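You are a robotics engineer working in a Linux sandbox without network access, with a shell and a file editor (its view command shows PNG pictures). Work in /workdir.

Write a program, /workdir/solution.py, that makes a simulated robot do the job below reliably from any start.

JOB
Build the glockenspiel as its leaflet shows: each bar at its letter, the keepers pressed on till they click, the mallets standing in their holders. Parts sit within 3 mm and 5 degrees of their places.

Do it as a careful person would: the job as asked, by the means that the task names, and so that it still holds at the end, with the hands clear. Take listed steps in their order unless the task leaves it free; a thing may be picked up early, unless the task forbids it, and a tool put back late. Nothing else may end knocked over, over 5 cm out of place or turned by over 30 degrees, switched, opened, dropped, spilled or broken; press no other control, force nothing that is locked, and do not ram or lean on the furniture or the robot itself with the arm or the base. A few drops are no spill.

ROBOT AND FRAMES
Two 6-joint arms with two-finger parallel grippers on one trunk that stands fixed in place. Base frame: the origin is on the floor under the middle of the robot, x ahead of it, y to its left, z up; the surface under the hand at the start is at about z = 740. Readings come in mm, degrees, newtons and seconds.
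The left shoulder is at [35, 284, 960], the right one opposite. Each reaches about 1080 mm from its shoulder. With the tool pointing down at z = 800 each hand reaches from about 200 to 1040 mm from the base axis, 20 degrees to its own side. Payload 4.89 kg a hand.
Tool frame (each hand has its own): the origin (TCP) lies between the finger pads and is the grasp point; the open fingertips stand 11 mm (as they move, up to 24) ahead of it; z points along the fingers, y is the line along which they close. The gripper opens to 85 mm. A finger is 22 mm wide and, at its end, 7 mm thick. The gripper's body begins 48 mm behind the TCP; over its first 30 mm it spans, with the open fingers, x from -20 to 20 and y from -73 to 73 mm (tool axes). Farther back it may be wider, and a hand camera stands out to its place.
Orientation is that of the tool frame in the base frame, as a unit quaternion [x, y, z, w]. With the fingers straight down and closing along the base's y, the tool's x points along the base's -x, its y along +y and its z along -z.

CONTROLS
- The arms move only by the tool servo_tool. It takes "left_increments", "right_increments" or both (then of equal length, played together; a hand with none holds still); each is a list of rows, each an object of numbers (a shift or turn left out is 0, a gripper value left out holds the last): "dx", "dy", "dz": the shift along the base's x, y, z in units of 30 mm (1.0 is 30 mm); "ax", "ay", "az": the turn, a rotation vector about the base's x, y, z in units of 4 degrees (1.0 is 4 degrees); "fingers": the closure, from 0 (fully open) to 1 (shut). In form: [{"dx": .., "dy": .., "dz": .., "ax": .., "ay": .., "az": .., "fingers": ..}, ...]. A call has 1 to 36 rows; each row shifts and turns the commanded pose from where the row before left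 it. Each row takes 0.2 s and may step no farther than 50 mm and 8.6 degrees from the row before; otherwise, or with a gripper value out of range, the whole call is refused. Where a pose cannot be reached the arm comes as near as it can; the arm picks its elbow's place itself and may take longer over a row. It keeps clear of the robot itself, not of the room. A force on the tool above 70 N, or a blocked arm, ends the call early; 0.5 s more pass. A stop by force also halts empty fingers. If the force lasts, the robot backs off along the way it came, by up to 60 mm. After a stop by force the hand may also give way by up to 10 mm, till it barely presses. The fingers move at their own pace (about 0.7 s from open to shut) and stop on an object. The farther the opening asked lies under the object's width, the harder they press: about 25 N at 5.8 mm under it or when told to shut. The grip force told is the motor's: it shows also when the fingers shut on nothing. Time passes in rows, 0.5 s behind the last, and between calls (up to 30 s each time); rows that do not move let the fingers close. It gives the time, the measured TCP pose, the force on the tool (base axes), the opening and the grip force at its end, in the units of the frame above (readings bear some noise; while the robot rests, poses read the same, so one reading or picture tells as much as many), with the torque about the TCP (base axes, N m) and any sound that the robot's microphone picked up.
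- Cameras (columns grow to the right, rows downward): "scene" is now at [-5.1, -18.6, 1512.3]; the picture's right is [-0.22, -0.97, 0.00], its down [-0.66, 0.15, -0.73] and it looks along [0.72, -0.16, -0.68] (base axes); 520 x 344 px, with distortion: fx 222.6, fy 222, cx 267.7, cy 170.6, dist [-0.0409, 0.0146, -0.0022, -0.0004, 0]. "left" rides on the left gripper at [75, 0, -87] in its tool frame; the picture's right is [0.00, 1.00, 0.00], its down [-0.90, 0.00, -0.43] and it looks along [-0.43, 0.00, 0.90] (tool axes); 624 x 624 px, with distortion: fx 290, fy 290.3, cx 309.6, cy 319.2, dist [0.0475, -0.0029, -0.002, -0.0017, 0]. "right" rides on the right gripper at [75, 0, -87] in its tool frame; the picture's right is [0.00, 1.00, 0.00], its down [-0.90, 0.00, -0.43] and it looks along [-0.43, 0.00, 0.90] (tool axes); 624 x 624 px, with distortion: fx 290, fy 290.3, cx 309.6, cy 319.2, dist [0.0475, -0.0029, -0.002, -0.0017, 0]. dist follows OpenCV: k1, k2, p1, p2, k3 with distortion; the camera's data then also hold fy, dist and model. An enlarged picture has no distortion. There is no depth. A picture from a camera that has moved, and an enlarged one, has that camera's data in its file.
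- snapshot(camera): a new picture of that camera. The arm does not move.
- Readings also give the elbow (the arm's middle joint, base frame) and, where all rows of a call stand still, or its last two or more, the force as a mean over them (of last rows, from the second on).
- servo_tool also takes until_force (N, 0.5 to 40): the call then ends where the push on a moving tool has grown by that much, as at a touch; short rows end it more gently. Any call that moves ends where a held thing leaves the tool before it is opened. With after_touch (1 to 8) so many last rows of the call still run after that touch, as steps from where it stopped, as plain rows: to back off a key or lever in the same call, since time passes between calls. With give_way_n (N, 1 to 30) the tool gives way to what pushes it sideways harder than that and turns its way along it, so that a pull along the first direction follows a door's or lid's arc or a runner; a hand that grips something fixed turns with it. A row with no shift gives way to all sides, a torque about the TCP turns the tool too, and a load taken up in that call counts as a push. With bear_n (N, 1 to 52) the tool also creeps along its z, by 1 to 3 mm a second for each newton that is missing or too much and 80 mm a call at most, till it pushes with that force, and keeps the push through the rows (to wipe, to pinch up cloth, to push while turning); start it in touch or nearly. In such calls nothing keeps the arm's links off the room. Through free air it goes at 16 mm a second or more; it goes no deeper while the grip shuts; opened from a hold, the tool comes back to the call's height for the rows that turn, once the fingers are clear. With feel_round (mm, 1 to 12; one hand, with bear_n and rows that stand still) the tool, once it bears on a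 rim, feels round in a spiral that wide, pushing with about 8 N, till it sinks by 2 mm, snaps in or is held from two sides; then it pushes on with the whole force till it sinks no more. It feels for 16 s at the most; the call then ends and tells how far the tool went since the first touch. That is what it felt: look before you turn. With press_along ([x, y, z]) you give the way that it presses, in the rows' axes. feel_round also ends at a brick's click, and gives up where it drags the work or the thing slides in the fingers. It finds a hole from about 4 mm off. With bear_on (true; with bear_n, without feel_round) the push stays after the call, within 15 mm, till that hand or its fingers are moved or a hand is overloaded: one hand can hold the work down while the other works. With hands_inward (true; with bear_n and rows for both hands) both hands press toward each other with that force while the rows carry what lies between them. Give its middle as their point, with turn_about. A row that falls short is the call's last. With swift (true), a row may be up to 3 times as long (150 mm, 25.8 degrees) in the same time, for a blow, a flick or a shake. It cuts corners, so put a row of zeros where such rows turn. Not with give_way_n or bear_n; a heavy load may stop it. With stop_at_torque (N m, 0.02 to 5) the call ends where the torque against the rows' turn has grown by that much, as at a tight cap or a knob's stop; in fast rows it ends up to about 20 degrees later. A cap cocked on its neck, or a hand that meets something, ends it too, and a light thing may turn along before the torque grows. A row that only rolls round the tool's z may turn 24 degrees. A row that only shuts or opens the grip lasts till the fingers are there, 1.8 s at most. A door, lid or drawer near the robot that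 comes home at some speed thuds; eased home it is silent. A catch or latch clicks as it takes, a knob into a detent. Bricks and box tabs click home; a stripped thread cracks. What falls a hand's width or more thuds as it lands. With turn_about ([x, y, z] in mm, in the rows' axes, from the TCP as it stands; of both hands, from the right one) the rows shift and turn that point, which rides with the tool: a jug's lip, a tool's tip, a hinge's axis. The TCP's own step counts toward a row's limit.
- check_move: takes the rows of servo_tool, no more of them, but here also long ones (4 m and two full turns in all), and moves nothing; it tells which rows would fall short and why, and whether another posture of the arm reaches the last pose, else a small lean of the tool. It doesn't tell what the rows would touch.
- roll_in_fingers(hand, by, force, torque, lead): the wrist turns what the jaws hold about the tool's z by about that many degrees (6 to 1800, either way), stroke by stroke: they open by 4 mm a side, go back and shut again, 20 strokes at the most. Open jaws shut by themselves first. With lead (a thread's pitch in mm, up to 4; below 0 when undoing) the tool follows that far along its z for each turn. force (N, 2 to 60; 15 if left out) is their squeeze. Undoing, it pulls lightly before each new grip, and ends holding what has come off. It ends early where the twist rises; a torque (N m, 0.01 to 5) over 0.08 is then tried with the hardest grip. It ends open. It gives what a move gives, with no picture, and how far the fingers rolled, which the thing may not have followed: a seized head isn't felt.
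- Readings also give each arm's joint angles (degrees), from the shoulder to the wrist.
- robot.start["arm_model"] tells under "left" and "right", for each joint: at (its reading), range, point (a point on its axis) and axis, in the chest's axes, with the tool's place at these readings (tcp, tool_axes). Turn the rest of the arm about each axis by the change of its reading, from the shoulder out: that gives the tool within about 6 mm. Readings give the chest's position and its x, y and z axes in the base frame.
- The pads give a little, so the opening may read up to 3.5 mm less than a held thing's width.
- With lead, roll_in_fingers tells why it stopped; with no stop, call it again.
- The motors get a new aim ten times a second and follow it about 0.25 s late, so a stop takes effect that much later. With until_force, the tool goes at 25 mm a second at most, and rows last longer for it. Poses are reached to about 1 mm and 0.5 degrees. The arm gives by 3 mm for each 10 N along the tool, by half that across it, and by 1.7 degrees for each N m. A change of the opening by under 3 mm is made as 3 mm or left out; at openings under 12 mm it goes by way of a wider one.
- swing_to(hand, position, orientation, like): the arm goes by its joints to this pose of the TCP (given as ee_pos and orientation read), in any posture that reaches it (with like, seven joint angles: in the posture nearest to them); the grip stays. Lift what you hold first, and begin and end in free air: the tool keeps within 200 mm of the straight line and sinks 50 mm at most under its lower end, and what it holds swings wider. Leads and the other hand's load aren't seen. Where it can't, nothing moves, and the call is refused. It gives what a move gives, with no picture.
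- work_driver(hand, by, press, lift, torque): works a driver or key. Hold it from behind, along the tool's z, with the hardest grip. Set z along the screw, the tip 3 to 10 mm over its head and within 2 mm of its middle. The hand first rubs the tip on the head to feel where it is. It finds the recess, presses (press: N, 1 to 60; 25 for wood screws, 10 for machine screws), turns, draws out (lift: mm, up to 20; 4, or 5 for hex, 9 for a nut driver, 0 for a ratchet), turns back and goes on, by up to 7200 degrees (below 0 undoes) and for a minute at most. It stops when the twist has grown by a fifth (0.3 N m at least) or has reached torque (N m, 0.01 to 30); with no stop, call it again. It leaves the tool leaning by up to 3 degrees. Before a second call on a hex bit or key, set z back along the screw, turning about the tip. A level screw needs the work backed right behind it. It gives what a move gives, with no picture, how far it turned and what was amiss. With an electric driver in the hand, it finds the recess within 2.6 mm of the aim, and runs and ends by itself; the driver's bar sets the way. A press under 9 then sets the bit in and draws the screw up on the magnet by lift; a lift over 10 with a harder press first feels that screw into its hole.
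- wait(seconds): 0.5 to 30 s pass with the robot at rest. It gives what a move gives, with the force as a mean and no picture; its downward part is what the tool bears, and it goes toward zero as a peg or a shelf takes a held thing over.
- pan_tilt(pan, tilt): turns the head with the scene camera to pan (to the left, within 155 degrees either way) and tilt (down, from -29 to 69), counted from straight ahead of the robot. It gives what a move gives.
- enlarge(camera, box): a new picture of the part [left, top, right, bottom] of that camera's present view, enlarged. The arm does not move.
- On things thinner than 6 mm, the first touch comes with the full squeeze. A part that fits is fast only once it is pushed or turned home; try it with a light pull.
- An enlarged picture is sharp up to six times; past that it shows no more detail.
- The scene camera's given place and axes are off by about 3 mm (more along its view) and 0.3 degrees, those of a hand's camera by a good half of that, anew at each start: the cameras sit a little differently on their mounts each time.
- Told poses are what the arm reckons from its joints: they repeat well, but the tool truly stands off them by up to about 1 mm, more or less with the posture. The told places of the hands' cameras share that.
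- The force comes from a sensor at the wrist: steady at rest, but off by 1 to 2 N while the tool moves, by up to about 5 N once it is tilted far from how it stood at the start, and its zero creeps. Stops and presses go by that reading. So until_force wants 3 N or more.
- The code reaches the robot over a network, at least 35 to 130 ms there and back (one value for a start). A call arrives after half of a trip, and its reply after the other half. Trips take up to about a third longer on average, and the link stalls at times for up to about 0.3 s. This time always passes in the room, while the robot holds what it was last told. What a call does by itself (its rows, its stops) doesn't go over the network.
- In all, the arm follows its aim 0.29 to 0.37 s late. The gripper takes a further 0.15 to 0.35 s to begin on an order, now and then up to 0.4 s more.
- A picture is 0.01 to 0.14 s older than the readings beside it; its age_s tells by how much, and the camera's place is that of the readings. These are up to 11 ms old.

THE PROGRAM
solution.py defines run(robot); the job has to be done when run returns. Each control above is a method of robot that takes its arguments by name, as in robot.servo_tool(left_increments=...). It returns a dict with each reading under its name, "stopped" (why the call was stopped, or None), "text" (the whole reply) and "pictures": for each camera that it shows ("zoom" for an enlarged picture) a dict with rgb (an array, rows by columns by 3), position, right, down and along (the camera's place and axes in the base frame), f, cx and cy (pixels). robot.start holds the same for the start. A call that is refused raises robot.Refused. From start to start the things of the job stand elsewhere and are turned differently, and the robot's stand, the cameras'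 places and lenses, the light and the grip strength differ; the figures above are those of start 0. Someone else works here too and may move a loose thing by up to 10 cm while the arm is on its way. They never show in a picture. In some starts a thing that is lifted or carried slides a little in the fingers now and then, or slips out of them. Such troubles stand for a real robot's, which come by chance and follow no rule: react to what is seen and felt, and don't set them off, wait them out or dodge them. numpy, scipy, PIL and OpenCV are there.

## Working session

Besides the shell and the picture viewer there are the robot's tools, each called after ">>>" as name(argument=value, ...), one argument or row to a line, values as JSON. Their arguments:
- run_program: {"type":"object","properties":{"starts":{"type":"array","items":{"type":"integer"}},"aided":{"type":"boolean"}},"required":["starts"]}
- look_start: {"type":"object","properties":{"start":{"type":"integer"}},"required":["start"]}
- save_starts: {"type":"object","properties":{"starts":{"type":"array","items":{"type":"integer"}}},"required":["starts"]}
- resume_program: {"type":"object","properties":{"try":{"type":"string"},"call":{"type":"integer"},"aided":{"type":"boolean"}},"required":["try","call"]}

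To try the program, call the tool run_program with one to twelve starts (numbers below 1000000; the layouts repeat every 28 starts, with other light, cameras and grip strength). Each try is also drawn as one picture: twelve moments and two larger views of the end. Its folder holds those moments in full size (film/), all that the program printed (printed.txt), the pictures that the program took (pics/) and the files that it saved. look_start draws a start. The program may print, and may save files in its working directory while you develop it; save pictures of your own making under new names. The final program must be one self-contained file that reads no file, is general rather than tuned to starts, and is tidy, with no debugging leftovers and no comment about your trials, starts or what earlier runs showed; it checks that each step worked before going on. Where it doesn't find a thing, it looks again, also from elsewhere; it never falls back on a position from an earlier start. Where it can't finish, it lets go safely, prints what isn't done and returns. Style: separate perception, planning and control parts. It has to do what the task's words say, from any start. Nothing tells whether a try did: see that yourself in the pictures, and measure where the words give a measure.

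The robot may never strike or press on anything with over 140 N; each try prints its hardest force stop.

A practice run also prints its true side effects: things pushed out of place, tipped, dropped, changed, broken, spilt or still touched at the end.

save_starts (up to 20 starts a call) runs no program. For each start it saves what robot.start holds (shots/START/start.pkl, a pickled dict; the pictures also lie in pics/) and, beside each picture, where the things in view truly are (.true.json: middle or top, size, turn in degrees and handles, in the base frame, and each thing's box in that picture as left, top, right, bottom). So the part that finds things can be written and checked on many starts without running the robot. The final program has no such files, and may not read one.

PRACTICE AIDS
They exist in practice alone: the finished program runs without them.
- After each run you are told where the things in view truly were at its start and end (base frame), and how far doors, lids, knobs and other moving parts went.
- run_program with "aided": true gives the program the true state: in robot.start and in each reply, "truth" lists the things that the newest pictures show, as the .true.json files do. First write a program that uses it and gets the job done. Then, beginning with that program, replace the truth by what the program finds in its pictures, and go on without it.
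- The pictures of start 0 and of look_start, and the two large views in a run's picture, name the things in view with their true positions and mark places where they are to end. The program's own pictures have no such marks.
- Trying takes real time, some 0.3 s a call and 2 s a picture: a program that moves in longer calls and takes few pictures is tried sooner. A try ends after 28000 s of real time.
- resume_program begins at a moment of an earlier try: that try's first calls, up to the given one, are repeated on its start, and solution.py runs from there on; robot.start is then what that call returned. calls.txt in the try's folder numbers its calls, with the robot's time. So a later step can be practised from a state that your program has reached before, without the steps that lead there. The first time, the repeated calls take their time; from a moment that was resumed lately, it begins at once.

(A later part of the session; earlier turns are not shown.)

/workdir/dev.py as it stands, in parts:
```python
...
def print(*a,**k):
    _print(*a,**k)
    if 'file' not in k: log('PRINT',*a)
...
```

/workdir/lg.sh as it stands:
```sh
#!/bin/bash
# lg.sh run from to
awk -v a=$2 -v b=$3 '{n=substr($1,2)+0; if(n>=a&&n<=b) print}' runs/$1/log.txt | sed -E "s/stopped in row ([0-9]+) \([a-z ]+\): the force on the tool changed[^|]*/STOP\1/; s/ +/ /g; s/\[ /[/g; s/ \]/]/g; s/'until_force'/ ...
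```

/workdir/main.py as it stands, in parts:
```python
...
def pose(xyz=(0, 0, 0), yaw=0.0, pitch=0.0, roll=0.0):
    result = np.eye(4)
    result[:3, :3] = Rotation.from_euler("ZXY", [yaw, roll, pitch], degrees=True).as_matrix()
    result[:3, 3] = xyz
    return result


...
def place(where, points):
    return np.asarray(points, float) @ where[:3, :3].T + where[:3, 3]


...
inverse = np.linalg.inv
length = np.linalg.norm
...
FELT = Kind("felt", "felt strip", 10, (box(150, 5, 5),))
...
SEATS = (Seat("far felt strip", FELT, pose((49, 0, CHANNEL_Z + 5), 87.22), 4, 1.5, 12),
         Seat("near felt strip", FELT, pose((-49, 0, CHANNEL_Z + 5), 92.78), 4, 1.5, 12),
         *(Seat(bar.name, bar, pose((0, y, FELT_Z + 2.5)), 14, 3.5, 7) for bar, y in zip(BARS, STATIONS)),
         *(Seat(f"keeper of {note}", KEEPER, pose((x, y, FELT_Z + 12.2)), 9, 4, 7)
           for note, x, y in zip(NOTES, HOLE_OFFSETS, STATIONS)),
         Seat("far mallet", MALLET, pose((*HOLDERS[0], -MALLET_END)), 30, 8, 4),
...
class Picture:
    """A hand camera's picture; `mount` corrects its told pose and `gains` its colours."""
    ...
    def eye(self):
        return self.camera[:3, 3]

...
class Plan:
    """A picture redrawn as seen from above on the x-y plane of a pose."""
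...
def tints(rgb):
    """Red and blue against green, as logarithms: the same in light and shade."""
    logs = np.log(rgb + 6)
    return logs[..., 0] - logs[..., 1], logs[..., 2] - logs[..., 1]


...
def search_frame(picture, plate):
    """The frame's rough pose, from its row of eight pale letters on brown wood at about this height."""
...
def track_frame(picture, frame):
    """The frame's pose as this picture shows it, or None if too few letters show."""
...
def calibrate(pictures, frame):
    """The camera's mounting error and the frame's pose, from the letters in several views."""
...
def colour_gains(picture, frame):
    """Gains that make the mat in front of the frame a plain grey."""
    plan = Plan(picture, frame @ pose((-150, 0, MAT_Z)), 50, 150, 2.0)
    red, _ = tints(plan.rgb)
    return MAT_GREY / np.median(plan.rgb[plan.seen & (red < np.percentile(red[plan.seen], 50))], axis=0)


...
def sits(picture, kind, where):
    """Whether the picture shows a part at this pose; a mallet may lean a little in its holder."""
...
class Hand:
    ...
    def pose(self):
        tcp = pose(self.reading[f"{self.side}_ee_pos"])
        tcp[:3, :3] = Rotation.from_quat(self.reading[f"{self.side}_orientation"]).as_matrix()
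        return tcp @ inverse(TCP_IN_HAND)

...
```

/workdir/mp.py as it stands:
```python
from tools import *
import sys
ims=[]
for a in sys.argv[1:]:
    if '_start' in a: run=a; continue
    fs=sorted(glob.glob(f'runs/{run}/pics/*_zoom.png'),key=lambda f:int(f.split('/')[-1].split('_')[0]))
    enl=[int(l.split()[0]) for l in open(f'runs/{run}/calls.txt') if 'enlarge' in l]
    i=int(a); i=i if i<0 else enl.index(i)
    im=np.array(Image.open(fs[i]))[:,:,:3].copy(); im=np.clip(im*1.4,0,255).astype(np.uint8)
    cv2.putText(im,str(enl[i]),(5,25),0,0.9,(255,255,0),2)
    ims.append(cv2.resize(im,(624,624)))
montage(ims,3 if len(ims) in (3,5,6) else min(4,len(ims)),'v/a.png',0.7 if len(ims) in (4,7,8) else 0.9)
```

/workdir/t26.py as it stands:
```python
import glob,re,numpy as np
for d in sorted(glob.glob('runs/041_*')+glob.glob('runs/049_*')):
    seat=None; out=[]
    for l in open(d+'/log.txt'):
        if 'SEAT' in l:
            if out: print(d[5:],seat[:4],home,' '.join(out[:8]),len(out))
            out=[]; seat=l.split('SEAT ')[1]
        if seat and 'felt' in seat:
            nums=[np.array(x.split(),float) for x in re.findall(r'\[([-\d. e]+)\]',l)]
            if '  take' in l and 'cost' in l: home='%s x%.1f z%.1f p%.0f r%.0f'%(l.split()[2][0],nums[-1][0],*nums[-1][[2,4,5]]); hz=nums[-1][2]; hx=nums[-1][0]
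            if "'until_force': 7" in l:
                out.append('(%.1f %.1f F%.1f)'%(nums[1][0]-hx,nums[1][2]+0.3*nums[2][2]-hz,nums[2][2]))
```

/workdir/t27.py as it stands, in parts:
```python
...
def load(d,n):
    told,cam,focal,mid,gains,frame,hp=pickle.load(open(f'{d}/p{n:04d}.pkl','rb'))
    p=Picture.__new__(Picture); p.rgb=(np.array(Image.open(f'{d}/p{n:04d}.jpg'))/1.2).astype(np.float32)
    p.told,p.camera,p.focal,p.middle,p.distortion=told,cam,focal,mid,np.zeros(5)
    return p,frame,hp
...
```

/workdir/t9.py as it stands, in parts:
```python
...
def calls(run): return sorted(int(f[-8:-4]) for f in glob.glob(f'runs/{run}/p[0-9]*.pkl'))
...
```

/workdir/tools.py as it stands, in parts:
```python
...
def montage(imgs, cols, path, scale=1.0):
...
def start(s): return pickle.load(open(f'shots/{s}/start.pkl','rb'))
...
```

View /workdir/v/a.png

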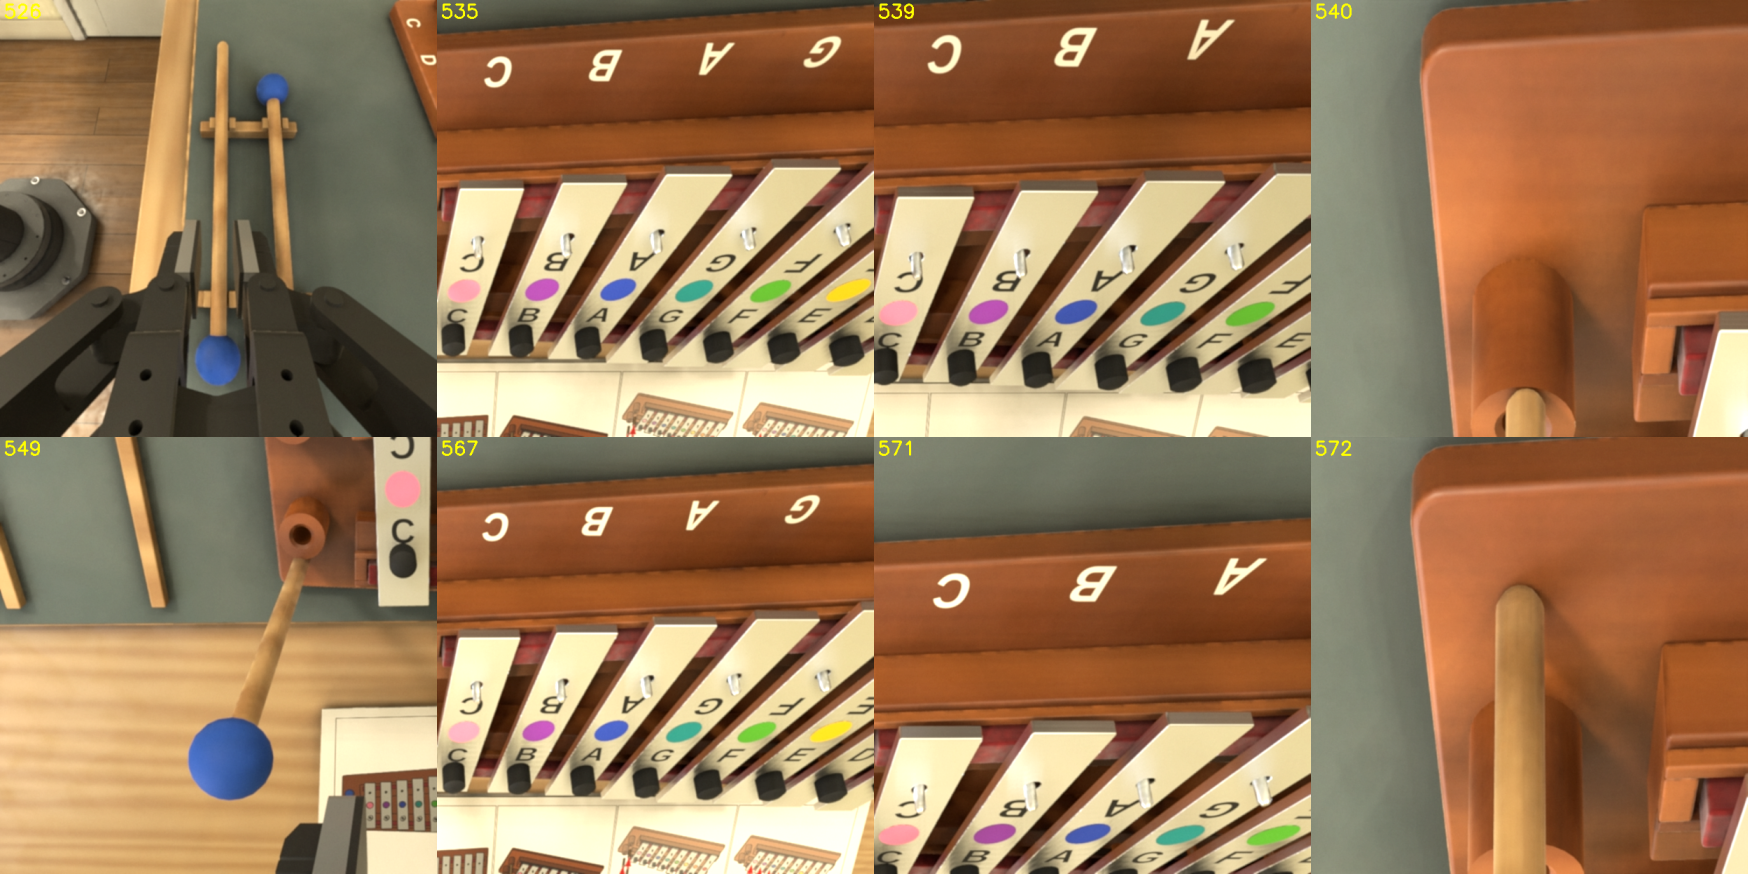

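```bash
cd /workdir && cat runs/061_start118/printed.txt; awk '$1>=280 && $1<=470 {printf "%s:%s%s ", $1, $2, substr($4,1,1)}' runs/061_start118/calls.txt; echo; grep -h -B3 -A3 "pop" runs/0[34]*/log.txt | sed -E "s/ +/ /g; s/\.([0-9])[0-9]/.\1/g" | cut -c1-330 | head -40
```

```text
The glockenspiel is built.
280:539.1e 281:540.1e 282:542.0s 283:542.1e 284:548.7s 285:553.3s 286:553.4e 287:554.6s 288:558.5s 289:559.9s 290:561.4s 291:563.5s 292:565.5s 293:565.6e 294:565.7e 295:567.1s 296:568.2s 297:572.2s 298:574.0s 299:576.2s 300:577.3s 301:579.9s 302:580.0e 303:585.9s 304:591.2s 305:591.3e 306:592.5s 307:593.7s 308:597.7s 309:599.0s 310:600.5s 311:602.5s 312:604.5s 313:604.6e 314:604.7e 315:606.1s 316:609.8s 317:611.6s 318:614.1s 319:615.3s 320:618.7s 321:618.8e 322:623.6s 323:623.7e 324:624.9s 325:628.9s 326:630.0s 327:631.6s 328:633.1s 329:636.7s 330:638.6s 331:638.7e 332:638.8e 333:640.2s 334:644.0s 335:645.7s 336:647.9s 337:649.0s 338:651.8s 339:651.9e 340:654.2s 341:654.3e 342:655.5s 343:659.4s 344:660.5s 345:661.7s 346:663.2s 347:664.8s 348:667.4s 349:669.3s 350:669.4e 351:669.6e 352:671.1s 353:672.2s 354:675.9s 355:677.7s 356:679.4s 357:682.1s 358:683.2s 359:685.5s 360:685.7e 361:687.9e 362:690.0e 363:690.3e 364:692.2s 365:692.3e 366:692.5e 367:693.3e 368:700.1e 369:708.6s 370:708.7e 371:709.6e 372:711.1e 373:711.4e 374:714.1s 375:714.2e 376:716.5s 377:716.6e 378:720.5s 379:721.7s 380:722.9s 381:724.2s 382:725.7s 383:728.9s 384:730.8s 385:730.9e 386:731.1e 387:732.5s 388:733.7s 389:737.3s 390:739.1s 391:741.2s 392:742.4s 393:746.0s 394:746.0e 395:748.2s 396:748.3e 397:749.5s 398:753.2s 399:754.8s 400:756.3s 401:759.3s 402:761.1s 403:761.2e 404:761.3e 405:762.9s 406:764.0s 407:767.8s 408:769.6s 409:771.8s 410:772.9s 411:776.7s 412:776.8e 413:780.9s 414:781.0e 415:782.2s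 416:786.0s 417:787.3s 418:788.8s 419:792.0s 420:793.6s 421:793.7e 422:793.8e 423:795.6s 424:799.4s 425:801.2s 426:803.4s 427:804.5s 428:807.5s 429:807.6e 430:809.6s 431:809.7e 432:810.9s 433:812.1s 434:813.2s 435:814.4s 436:818.1s 437:819.5s 438:821.0s 439:823.2s 440:824.9s 441:825.0e 442:825.2e 443:826.8s 444:830.5s 445:832.3s 446:834.5s 447:835.7s 448:838.4s 449:838.5e 450:841.4s 451:841.5e 452:848.0s 453:848.1e 454:849.2s 455:850.4s 456:854.3s 457:855.5s 458:856.8s 459:858.3s 460:860.1s 461:868.1s 462:869.4s 463:869.5e 464:870.8s 465:871.9s 466:876.7s 467:876.8e 468:877.0e 469:878.2s 470:879.8s 
[333] fit fit_held keeper s0.8 [-38.3 58.1 70.6 -0.0 0.4 0.0] d [-0.5 1.3 2.0 -0.0 0.1 0. ] off 1.6
[337] r 15 {'until_force': 7} [40.4 55.7 37.6 -0.0 -0.3 -0.3] F [0.8 0.9 2. ] T [-1.1 0.7 0.2] gap 12.7 21.5 stopped in row 15 (right hand): the force on the tool changed by as much as was asked; the commanded pose now lies on the row's line, as far along as the tool got
[338] r 5 {'bear_n': 22} [40.5 56. 35.0 -0.0 -0.5 -0.3] F [-5. -1.1 20.6] T [0.1 1.4 0.1] gap 12.7 21.9 heard: snap
[339] r 1 {} [40.5 55.9 35.3 -0.0 -0.4 -0.1] F [-0.3 0.5 0.8] T [-0.7 -0.6 0. ] gap 20.0 0.1 heard: pop
[340] r 2 {} [40.6 55.7 63.3 -0.0 -0.4 -0.1] F [-0.6 0.6 -0.4] T [-1. -0.8 0. ] gap 20.0 0.1 heard: snap
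[340] SEAT keeper of F t 631.6
[347] fit grounded keeper s0.9 [-188.0 -200.0 -5.9 0.5 0. 0. ] d [-0.0 0. 0.0 0. 0. 0.4] off 0.0
--
[416] fit fit_held keeper s0.8 [-11.7 18.6 70.5 15.0 -0.1 0.2] d [-0.5 -0.2 0.8 0.0 0.0 -0. ] off 0.5
[421] r 15 {'until_force': 7} [ 41.3 20.0 41.2 14.7 -20.2 -0.0] F [1. 0.4 0.3] T [-0.5 1.3 0.2] gap 12.8 22.6 stopped in row 15 (right hand): the force on the tool changed by as much as was asked; the commanded pose now lies on the row's line, as far along as the tool got
[422] r 5 {'bear_n': 22} [ 42.1 20.4 37.6 14.7 -20.5 0.0] F [-4.6 -1.8 17.6] T [0.7 2.2 0.3] gap 12.8 22.6 heard: snap
[423] r 1 {} [ 42.1 20.4 38.8 14.7 -20.5 -0.0] F [ 1.2 0.4 -0.5] T [-0.4 1.4 0.1] gap 20.0 0.0 heard: pop
[424] SEAT keeper of G t 832.1
[436] examine keeper [109.9 145.8 -15.3] s0.6 -> None
[443] fit grounded keeper s0.9 [-232.2 -259.9 -5.9 1.2 0. 0. ] d [-0.0 -0. 0.0 0. 0. 1.0] off 0.0
--
[311] r 15 {'until_force': 7} [ 47.9 131.7 41.0 0.3 -20.6 0.1] F [0.1 3. 5.6] T [-0.5 -0.1 0.1] gap 12.8 22.0 
[312] r 5 {'bear_n': 22} [ 48.4 132.1 37.5 0.3 -20.9 0.1] F [-3.4 2.3 19.9] T [-1.7 0.7 -0.4] gap 12.8 22.0 heard: snap
[313] r 1 {} [ 48.3 131.9 37.5 0.2 -20.9 0.1] F [0.5 1.2 1.6] T [-2. 0.8 -0.5] gap 20.4 0.8 
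[314] r 2 {} [ 33.7 131.1 61.2 0.2 -20.0 -0.2] F [ 0.3 0.7 -0.8] T [-1.3 0.1 -0.5] gap 20.1 0.0 heard: pop
[314] SEAT keeper of D t 559.1
[315] r 9 {} [-160.2 215.0 71.7 0.4 -0.2 0.3] F [ 1. -0.7 0.7] T [0.9 1.4 0. ] gap 20.1 0.1 heard: snap
[316] fit grounded keeper s0.9 [-208.2 214.2 -5.9 0.6 0. -0. ] d [-0.0 -0. 0.0 -0. 0. 0.2] off 0.0
```

```bash
cd /workdir && grep -l "pop" runs/0*/log.txt; grep -h "heard" runs/0[345]*/log.txt | sed -E 's/.*heard/heard/' | cut -c1-60 | sort | uniq -c; cat > solution.py <<'E'
def run(robot):
    print([l for l in robot.start["text"].splitlines() if 'heard' in l or 'ft_f' in l or 'ee_pos' in l or 'gap' in l])
    for i in range(2):
        r=robot.wait(seconds=1)
        print([l for l in r["text"].splitlines() if 'heard' in l])
    for c in ('left','right'):
        r=robot.snapshot(camera=c)
        t=r['truth']; t=t['things'] if isinstance(t,dict) else t
        print([(x['centre']) for x in t if 'keeper' in x['name'] and x['centre'][2]>790])
E
```

```text
runs/023_start8/log.txt
runs/041_start32/log.txt
runs/049_start100/log.txt
runs/049_start105/log.txt
      3 heard: pop
    209 heard: snap
      1 heard: snap | stopped in row 5 (right hand): it sank and bea
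      3 heard: thud
      2 heard: thud, thud, thud
      1 heard: thud, thud, thud, thud
```

>>> resume_program(
  try="061_start118",
  call=336,
  aided=true,
)

```text
start 118: the program ran to its end; ended at 651 s after 4 calls; force stops 0; side effects: none; picture: runs/063_start118/film.png
truly, at the start (base frame, mm): felt strip middle [763.0, -164.0, 753.0], turned -90.0 degrees; mallet middle [652.0, -143.0, 761.0], turned 0.0 degrees; felt strip middle [726.0, -164.0, 753.0], turned -90.0 degrees; mallet middle [687.0, -175.0, 761.0], turned 180.0 degrees; low c note bar middle [829.0, 123.0, 758.0], turned 0.0 degrees; d note bar middle [886.0, -451.0, 758.0], turned 0.0 degrees; e note bar middle [943.0, 123.0, 758.0], turned 0.0 degrees; f note bar middle [772.0, -451.0, 758.0], turned 0.0 degrees; g note bar middle [772.0, 123.0, 758.0], turned 0.0 degrees; a note bar middle [943.0, -451.0, 758.0], turned 0.0 degrees; b note bar middle [886.0, 123.0, 758.0], turned 0.0 degrees; high c note bar middle [829.0, -451.0, 758.0], turned 0.0 degrees; rubber keeper middle [720.0, 46.0, 755.0], turned -48.0 degrees; rubber keeper middle [715.0, -395.0, 755.0], turned -66.0 degrees; rubber keeper middle [681.0, 71.0, 755.0], turned -7.0 degrees; rubber keeper middle [668.0, -422.0, 755.0], turned -90.0 degrees
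truly, at the end (base frame, mm): felt strip middle [841.0, -146.0, 785.0], turned -87.0 degrees; mallet middle [652.0, -143.0, 761.0], turned 0.0 degrees; felt strip middle [940.0, -146.0, 787.0], turned -93.0 degrees; mallet middle [687.0, -175.0, 761.0], turned 180.0 degrees; low c note bar middle [890.0, -11.0, 793.0], turned -90.0 degrees; d note bar middle [891.0, -49.0, 793.0], turned -90.0 degrees; e note bar middle [890.0, -87.0, 793.0], turned 90.0 degrees; f note bar middle [890.0, -125.0, 793.0], turned -90.0 degrees; g note bar middle [890.0, -163.0, 794.0], turned -90.0 degrees; a note bar middle [889.0, -202.0, 794.0], turned -90.0 degrees; b note bar middle [889.0, -239.0, 794.0], turned -90.0 degrees; high c note bar middle [889.0, -278.0, 795.0], turned -90.0 degrees; rubber keeper middle [932.0, -50.0, 802.0], turned -48.0 degrees; rubber keeper middle [681.0, 71.0, 755.0], turned -7.0 degrees; rubber keeper middle [935.0, -12.0, 802.0], turned -128.0 degrees; rubber keeper middle [930.0, -88.0, 804.0], turned -25.0 degrees
['left_ee_pos: [479.7, 480.2, 1043.2]', 'left_ft_force: [-1.0, -0.2, 0.0]', 'left_ft_torque: [0.0, -0.17, 0.02]', 'left_finger_gap: 0.0', 'right_ee_pos: [926.3, -88.5, 821.9]', 'right_ft_force: [-0.2, 0.2, 0.6]', 'right_finger_gap: 19.5', 'heard: pop']
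[]
[]
[[932.0, -50.0, 802.0]]
[[932.0, -50.0, 802.0], [935.0, -12.0, 802.0], [930.0, -88.0, 804.0]]
```

```bash
cd /workdir && awk '$1>=26 && $1<=90 {printf "%s:%s%s ", $1, $2, substr($4,1,1)}' runs/061_start118/calls.txt; echo; grep -n "pop" runs/023_start8/log.txt runs/041_start32/log.txt runs/049_start10[05]/log.txt | cut -c1-60; sed -i "s/'until_force': 7/'until_force': \" in l and \"r 1\" in l and \"'until_force': 12} \" in l or \"'until_force': 7/" t26.py; git diff 2>/dev/null | head -1; for r in 050_start104 051_start108 052_start107 053_start100; do ./lg.sh $r 0 2000 170 | grep -E "SEAT|take r|take l|uf: 12|fit_held"; done | head -50
```

```text
26:62.2e 27:66.1s 28:66.2e 29:67.3s 30:67.5e 31:72.5s 32:72.6e 33:73.8s 34:77.6s 35:79.0s 36:80.5s 37:82.3s 38:82.4e 39:82.5e 40:84.7s 41:87.4s 42:89.2s 43:90.3s 44:95.3s 45:95.4e 46:95.5e 47:97.1s 48:97.2e 49:102.2s 50:102.3e 51:106.3s 52:107.7s 53:109.2s 54:110.7s 55:110.8e 56:111.0e 57:112.7s 58:115.5s 59:117.2s 60:118.4s 61:123.3s 62:123.4e 63:123.6e 64:126.3s 65:126.5e 66:139.5s 67:144.1s 68:144.2e 69:149.6s 70:149.7e 71:150.9s 72:154.6s 73:155.8s 74:157.1s 75:158.7s 76:160.3s 77:165.2s 78:167.2s 79:167.3e 80:167.4e 81:168.6s 82:169.8s 83:174.5s 84:177.1s 85:178.3s 86:180.0s 87:180.1e 88:180.3e 89:182.3s 90:182.4e 
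runs/023_start8/log.txt:290:[533]      r 1 {} [ 38.11 -55.68
runs/041_start32/log.txt:187:[339]      r 1 {} [40.59 55.99 
runs/049_start100/log.txt:235:[423]      r 1 {} [ 42.18  20.
runs/049_start105/log.txt:166:[314]      r 2 {} [ 33.7  131.
[28] SEAT far felt strip t 62.0
[32] take right cost 14 [-127.5 -18.3 -7.5 -89.9 -0. 0.] -> [48.9 0. 25.2 -92.7 0. 10.]
[38] r 4 {uf: 12} [-127.7 -18.7 8.6 -90.0 -0. 0.1] F [-0.2 0.1 -0.2] T [-0.1 -0.3 -0.1] gap 8.3 30.4 
[43] fit fit_held felt strip s0.4 [-116.0 -0.8 67.6 -92.8 -0.5 10.0] d [0. 1.1 -0.1 -0.0 -0.6 0.0] off 1.8
[46] r 10 {uf: 12} [47.9 -0.1 24.9 -92.9 0.1 10.3] F [-0.3 0.9 5.6] T [-4.4 -0.1 0.2] gap 8.3 30.9 
[51] SEAT near felt strip t 98.6
[53] take right cost 4 [-165.0 -17.9 -7.5 -89.9 -0. -0.] -> [-49. -0. 24.5 -87.2 0. 0.]
[61] r 4 {uf: 12} [-165.1 -18.5 8.2 -89.9 0.0 0.0] F [-0.3 0. -0.2] T [0. -0.4 0.] gap 8.3 31.4 
[64] fit fit_held felt strip s0.4 [-107.8 -0.8 66.9 -87.3 -0.2 0.0] d [-0. 1.3 -0.1 -0.0 -0.3 0.0] off 1.6
[70] r 10 {uf: 12} [-50.1 -0.2 24.7 -86.9 0.0 0.2] F [-1.4 -0.1 7.4] T [-3.7 -0.2 0.6] gap 8.3 31.0 
[28] SEAT far felt strip t 62.4
[32] take right cost 26 [-127.8 -18.1 -7.5 90.0 0. 0.] -> [48.8 0.0 25.8 87.2 -0. -20.]
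[40] r 4 {uf: 12} [-128.1 -18.1 7.9 90.0 -0.0 0.2] F [0.2 -0.2 -0.5] T [0.4 0.3 -0.3] gap 8.0 40.8 
[43] fit fit_held felt strip s0.3 [-71.5 -0.3 69.8 87.4 0.6 -20.2] d [-0. -0.1 0.0 0. 0.3 -0.1] off 0.8
[46] r 10 {uf: 12} [48.8 -0.4 27.1 87.6 0.3 -19.7] F [-1. 1.3 8.2] T [-7. -0.2 -0.4] gap 8.0 41.4 
[51] r 10 {uf: 12} [48.5 0.8 26.6 86.9 -0.6 -19.7] F [-1.1 0.3 6.3] T [-1.2 -0.4 -0.5] gap 8.0 40.8 
[56] SEAT near felt strip t 108.3
[58] take right cost 4 [-164.5 -18.5 -7.5 90.0 -0. -0.] -> [-49. 0. 24.5 92.7 0. 0.]
[66] r 4 {uf: 12} [-164.0 -18.6 8.3 90.2 -0. 0.1] F [0.6 0.3 -0.5] T [-0.3 0.9 -0.2] gap 8.0 40.6 
[69] fit fit_held felt strip s0.4 [-116.9 -0.1 67.3 92.7 -0.1 0.1] d [0. -0.3 0.0 0.0 -0.1 0.0] off 0.6
[73] r 10 {uf: 12} [-49.5 -0.2 24.6 92.8 -0. 0.1] F [-1. -1. 5.3] T [4.7 0.3 -0.4] gap 8.0 40.9 
[28] SEAT far felt strip t 67.2
[32] take right cost 19 [-127.9 -18.3 -7.5 -90.0 -0. 0.] -> [48.8 0.0 25.6 -92.7 0. 15.]
[39] r 4 {uf: 12} [-126.9 -18.4 7.9 -89.8 -0.0 0.2] F [-0.1 0.5 -0.4] T [-0.7 -0.1 -0.2] gap 8.3 35.1 
[42] fit fit_held felt strip s0.3 [-88.1 -0.6 68.0 -92.6 -0.0 14.8] d [-0. -0.0 -0.1 -0. -0.0 0.0] off 0.2
[45] r 10 {uf: 12} [49.1 0.1 25.0 -92.8 -0.1 15.4] F [-1.1 -0.1 4.8] T [0.6 0.4 -0.8] gap 8.0 35.0 
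[50] SEAT near felt strip t 104.7
[52] take right cost 4 [-164.6 -18.7 -7.5 -89.9 0. 0.] -> [-49. -0. 24.5 -87.2 0. 0.]
[58] r 4 {uf: 12} [-163.8 -18.3 7.8 -90.2 0.1 -0.] F [0.1 0.1 0.] T [-0.1 0.1 0.] gap 8.0 35.0 
[61] fit fit_held felt strip s0.4 [-110.0 0.3 67.8 -87.5 0.2 -0.0] d [0. 0. 0.1 0.0 0.2 0.0] off 0.4
[64] r 10 {uf: 12} [-48.6 0.7 24.4 -87.1 0. 0.] F [-0.9 0.1 5.1] T [2.9 -0.5 1.8] gap 8.0 34.6 
[28] SEAT far felt strip t 62.6
[32] take right cost 27 [-164.8 -18.6 -7.5 89.9 -0. -0.] -> [48.8 0.0 25.8 87.2 0. -20.]
[38] r 4 {uf: 12} [-165.2 -18.8 8.9 89.7 0. 0.1] F [0.1 -0.4 0.] T [0.4 0.2 -0.1] gap 8.5 22.9 
[41] fit fit_held felt strip s0.2 [-68.5 -0.2 68.8 86.9 -0.1 -19.9] d [-0. -1.3 -0. 0.0 0.1 -0.3] off 2.2
[44] r 10 {uf: 12} [47.5 0.7 25.8 87.1 -0.1 -20.1] F [-0.1 -0.1 4.9] T [-0.5 2. 0.4] gap 8.5 23.0 
[49] SEAT near felt strip t 99.3
[51] take right cost 4 [-127.4 -18.5 -7.5 89.9 -0. -0.] -> [-49. -0. 24.5 92.7 0. 0.]
[57] r 4 {uf: 12} [-127.6 -19.0 9.0 89.7 0.0 -0.0] F [0.3 -0.2 -0.4] T [0.1 0.4 -0.1] gap 8.5 22.6 
[60] fit fit_held felt strip s0.3 [-113.8 -0.3 67.5 92.4 -0.5 -0.2] d [-0. -1.0 -0.1 0.0 -0.6 -0.1] off 1.9
[63] r 10 {uf: 12} [-50.1 0.2 25.1 92.8 0.3 -0.1] F [-0.6 -1.4 5.5] T [3.5 1.1 0.3] gap 8.5 23.2 
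```

```bash
cd /workdir && python3 mp.py 061_start118 38 39 45 46 55 56 62 63
```

```text
(no output)
```

View /workdir/v/a.png

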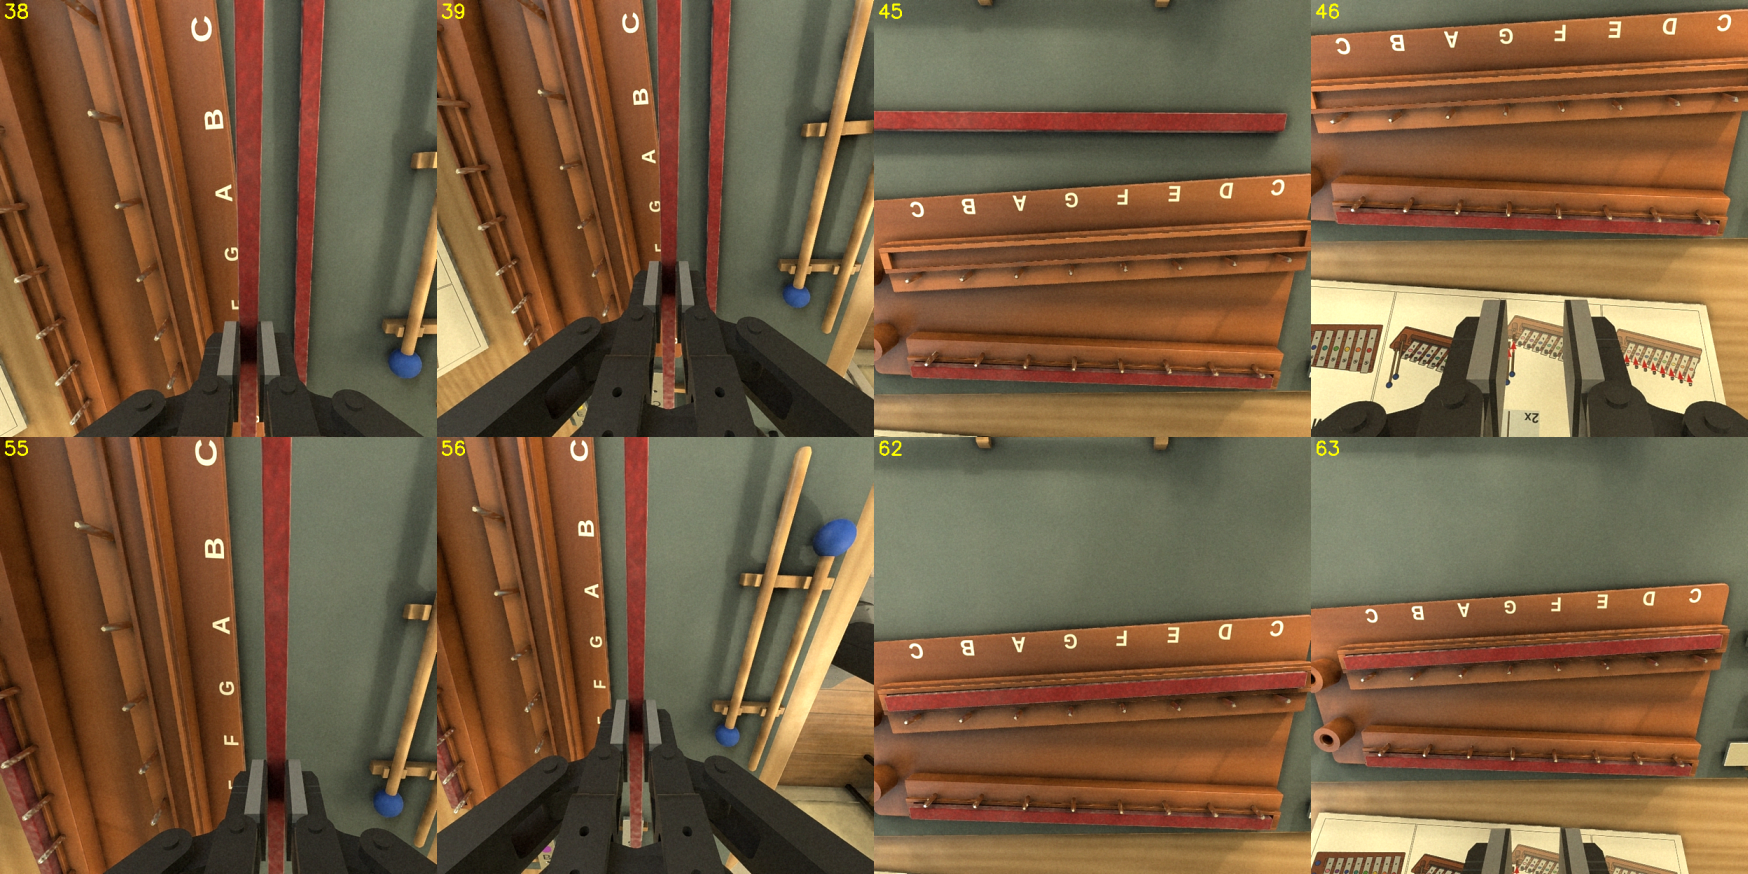

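```bash
cd /workdir && ls runs/061_start118/pics | head -8; cat runs/061_start118/pics/001_*.json | head -c 700; echo; cat > t28.py <<'E'
import glob,re,pickle,json,sys,numpy as np
from PIL import Image
from main import *
from t27 import load
np.set_printoptions(precision=1,suppress=True,linewidth=200)
def ends(p,where):
    out=[]
    for s in (-1,1):
        plan=Plan(p,where@pose((s*150,0,5),90-90*s),12,2.5,0.2)
        f=np.median(np.add(*tints(plan.rgb)),axis=1)
        inner=np.median(f[:25]); 
        g=ndimage.gaussian_filter1d(f,2,order=1)
        k=g.argmin(); out.append(k*0.2-12 if plan.seen.all() else np.nan)
    return np.array(out)
def clean(d):
    fs=sorted(glob.glob(f'{d}/pics/*_zoom.png'),key=lambda f:int(f.split('/')[-1].split('_')[0]))
    def data(f):
        j=json.load(open(f[:-4]+'.json')); j['rgb']=np.array(Image.open(f))[:,:,:3]; return j
    enl=[int(l.split()[0]) for l in open(f'{d}/calls.txt') if 'enlarge' in l]
    ds=[data(f) for f in fs[:40]]
    frame=search_frame(Picture(ds[0]),761); 
    if frame is None: return
    _,frame=calibrate([Picture(x) for x in ds[1:6]],frame)
    mount,frame=calibrate([Picture(x) for x in ds[6:11]],frame); gains=colour_gains(Picture(ds[6]),frame)
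    for i in range(11,len(ds)-1):
        p=Picture(ds[i],mount,gains)
        f=track_frame(p,frame)
        if f is None: continue
        q=Picture(ds[i+1],mount,gains)
        if enl[i+1]!=enl[i]+1 or length(q.eye-p.eye)>1 or q.eye[2]-f[2,3]<260 or abs(place(inverse(f),q.eye)[1])>60: continue
        yield enl[i+1],q,f
if __name__=='__main__':
    for d in sorted(glob.glob('runs/049_*')+glob.glob('runs/05[0-3]_*')+glob.glob('runs/061_*')):
        res=[]
        for n,q,f in list(clean(d))[:3]:
            for seat in SEATS[:2]:
                if sits(q,FELT,f@seat.pose): res.append('%d %s %s'%(n,seat.name[:3],ends(q,f@seat.pose)))
        print(d[5:],' | '.join(res))
E
python3 t28.py
```

```text
000_left.json
000_left.png
000_right.json
000_right.png
000_scene.json
000_scene.png
005_zoom.json
005_zoom.png

049_start100 64 far [-0.2 -0.6] | 87 far [-0.4  0. ] | 87 nea [-0.4 -0.8]
049_start101 45 far [ 0.  -1.4] | 65 far [-0.2 -1.4] | 65 nea [-0.4 -0.8]
049_start102 51 far [-1.2  0.2] | 74 far [-1.2  0.4] | 74 nea [-1.4  0.4]
049_start103 48 far [-1.  0.] | 69 far [-1.   0.4] | 69 nea [-1.2  0. ]
049_start104 203 far [-0.4 -0.6] | 224 far [-0.4 -1. ] | 224 nea [-0.4 -0.2]
049_start105 51 far [-1.  -0.4] | 71 far [-1.2  0.2] | 71 nea [ 0. -1.]
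049_start106 48 far [-0.6  0. ] | 68 far [-0.6  0.2] | 68 nea [-0.2 -0.8]
049_start107 47 far [-0.2 -0.6] | 86 far [-0.6 -1.2] | 86 nea [-1.4  0.6]
049_start108 196 far [-1.8  0.8] | 215 far [-1.8  0.2] | 215 nea [ 4.4 -1.6]
049_start109 49 far [ 0.  -0.8] | 73 far [ 0.2 -0.4] | 73 nea [ 0.2 -1. ]
049_start110 48 far [ 0.  -0.4] | 71 far [ 0. -1.] | 71 nea [-0.8  0.2]
049_start111 48 far [-0.6  0.2] | 67 far [-0.6 -0.4] | 67 nea [-0.2  0. ]
050_start104 
051_start108 
052_start107 
053_start100 
061_start112 57 far [-0.4 -0.4] | 90 far [-0.4 -0.8] | 90 nea [-0.8 -0.4]
061_start113 52 far [-0.6  0. ] | 72 far [-0.8 -0.2] | 72 nea [-0.8 -0.4]
061_start114 54 far [-0.4 -0.4] | 73 far [-0.6 -0.4] | 73 nea [-1.4  0. ]
061_start115 54 far [-0.8  0. ] | 76 far [-0.8 -0.4] | 76 nea [ 0.  -1.2]
061_start116 48 far [-0.8 -0.6] | 68 far [-0.4 -0.8] | 68 nea [-0.2 -0.8]
061_start117 46 far [-0.8  0.2] | 69 far [-0.8 -0.4] | 69 nea [-0.4 -0.6]
061_start118 46 far [ 2.2 -1.8] | 63 far [ 2.4 -1. ] | 63 nea [ 0.2 -1.2]
061_start119 46 far [-0.4 -0.2] | 65 far [-0.4 -0.8] | 65 nea [-1.   0.2]
061_start120 51 far [-0.4 -0.4] | 71 far [-0.6  0.2] | 71 nea [-0.4 -0.6]
061_start121 46 far [-0.4 -1. ] | 66 far [-0.4 -0.8] | 66 nea [-0.4 -1. ]
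061_start122 
061_start123 52 far [-0.4 -0.4] | 72 far [-0.6  0.2] | 72 nea [-0.6 -0.4]cat: 'runs/061_start118/pics/001_*.json': No such file or directory
```

```bash
cd /workdir && cat > t29.py <<'E'
from t28 import *
from tools import montage
ims=[]
for d,n,k in (('049_start108',215,1),('061_start118',46,0),('061_start118',63,1),('049_start108',196,0)):
    for m,q,f in clean('runs/'+d):
        if m==n:
            for s in (-1,1):
                plan=Plan(q,f@SEATS[k].pose@pose((s*150,0,5),90-90*s),20,16,0.1)
                im=np.clip(plan.rgb*1.3,0,255).astype(np.uint8).copy(); im[200,::6]=(0,255,0); ims.append(im)
montage(ims,4,'v/a.png',1)
E
python3 t29.py; ./lg.sh 049_start108 197 216 170 | grep -v track
```

```text
[198] fit grounded felt strip s0.7 [-165.2 -18.6 -8.0 90.0 0. 0.] d [-0.7 -0.0 -0.0 0. 0. 0.0] off 0.7
[198] examine felt strip [-165.0 -18.6 -8.3] s0.8 -> [-165.2 -18.6 -8.0 90.0 0. 0.]
[198] take right cost 4 [-165.2 -18.6 -7.5 90.0 0. 0.] -> [-49. -0. 24.5 92.7 0. 0.]
[200] fit take felt strip s0.6 [-165.0 -18.6 -7.6 90.0 -0.0 -0.] d [0. -0.1 0.3 -0. -0.0 -0.0] off 0.5
[201] r 15 {uf: 5} [-164.9 -19.2 -7.8 90.0 0.2 -0.0] F [0.8 -0.4 -0.2] T [0.5 1. 0.1] gap 16.8 0.1 
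[203] r 1 {} [-165.0 -19.2 -6.6 90.0 0.2 -0.0] F [0.5 -0.2 0.1] T [0.2 0.8 -0.1] gap 8.0 40.3 
[204] r 4 {uf: 12} [-165.2 -19.2 8.4 90.0 0.2 -0.0] F [0.3 -0.5 -0.4] T [0.7 0.5 -0.2] gap 8.0 40.8 
[207] fit fit_held felt strip s0.4 [-115.5 0.4 67.0 92.7 0.3 0.0] d [-0. -0.4 -0.0 0.0 0.3 -0.2] off 1.4
[210] r 10 {uf: 7} [-49.8 -0.3 25.2 92.9 0.1 -0.3] F [0.6 0.3 1.4] T [-2.4 0.3 0.2] gap 8.0 40.9 STOP10
[211] r 1 {} [-49.9 -0.6 24.4 92.9 -0.4 0.0] F [0.8 0.5 0.] T [-0.8 1.3 -0.1] gap 16.8 0.1 
[215] SEAT low C bar t 352.6
```

View /workdir/v/a.png

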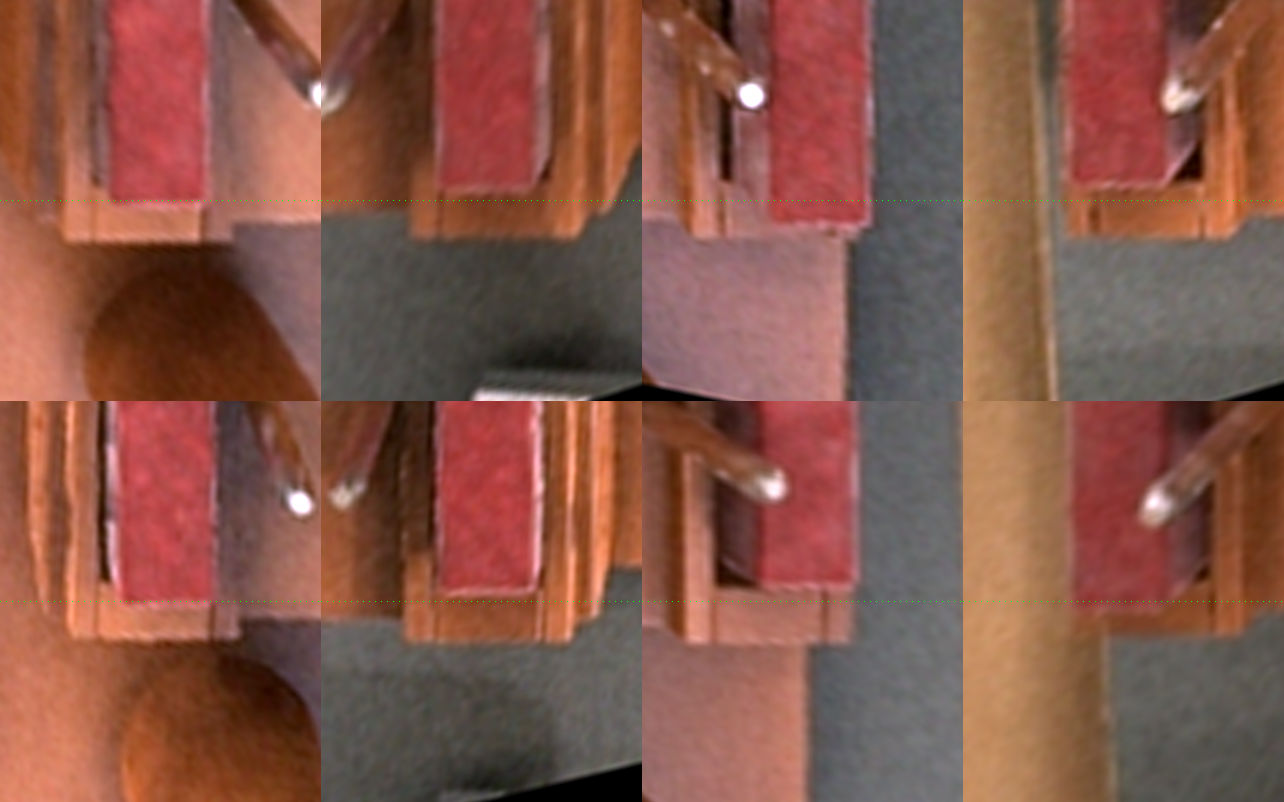

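```bash
cd /workdir && cat > t29.py <<'E'
from t28 import *
np.set_printoptions(precision=2)
rows=[]
for d in sorted(glob.glob('runs/041_*')+glob.glob('runs/049_*')+glob.glob('runs/061_*')):
    for n,q,f in list(clean(d))[:3]:
        for seat in SEATS[:2]:
            w=f@seat.pose
            if sits(q,FELT,w):
                def red(x,h): return np.median(np.add(*tints(Plan(q,w@pose((x,0,5)),h,2,0.25).rgb)))
                rows.append((d[5:],n,seat.name[:3],red(0,146),max(red(151.5,0.25),red(-151.5,0.25)),min(red(147,0.25),red(-147,0.25))))
rows.sort(key=lambda r:-r[4]/r[3])
for r in rows[:12]: print(*r[:3],np.array(r[3:]),'%.2f'%(r[4]/r[3]))
a=np.array([r[3:] for r in rows]); print(len(a),np.percentile(a,(0,5,50,95,100),axis=0))
E
python3 t29.py
```

```text
061_start118 46 far [0.89 0.84 0.77] 0.94
061_start118 63 far [0.89 0.81 0.76] 0.91
041_start36 70 far [0.88 0.4  0.69] 0.45
049_start101 45 far [0.85 0.38 0.72] 0.44
049_start101 65 far [0.86 0.37 0.74] 0.43
041_start39 73 far [0.93 0.4  0.8 ] 0.43
041_start38 49 far [0.9  0.38 0.8 ] 0.43
041_start38 67 far [0.9  0.38 0.76] 0.42
061_start123 52 far [0.88 0.37 0.77] 0.42
049_start109 73 far [0.89 0.37 0.78] 0.42
049_start100 64 far [0.85 0.35 0.73] 0.42
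041_start36 47 far [0.88 0.37 0.69] 0.42
105 [[0.84 0.18 0.69]
 [0.86 0.22 0.72]
 [0.91 0.33 0.8 ]
 [0.96 0.38 0.89]
 [1.   0.84 0.91]]
```

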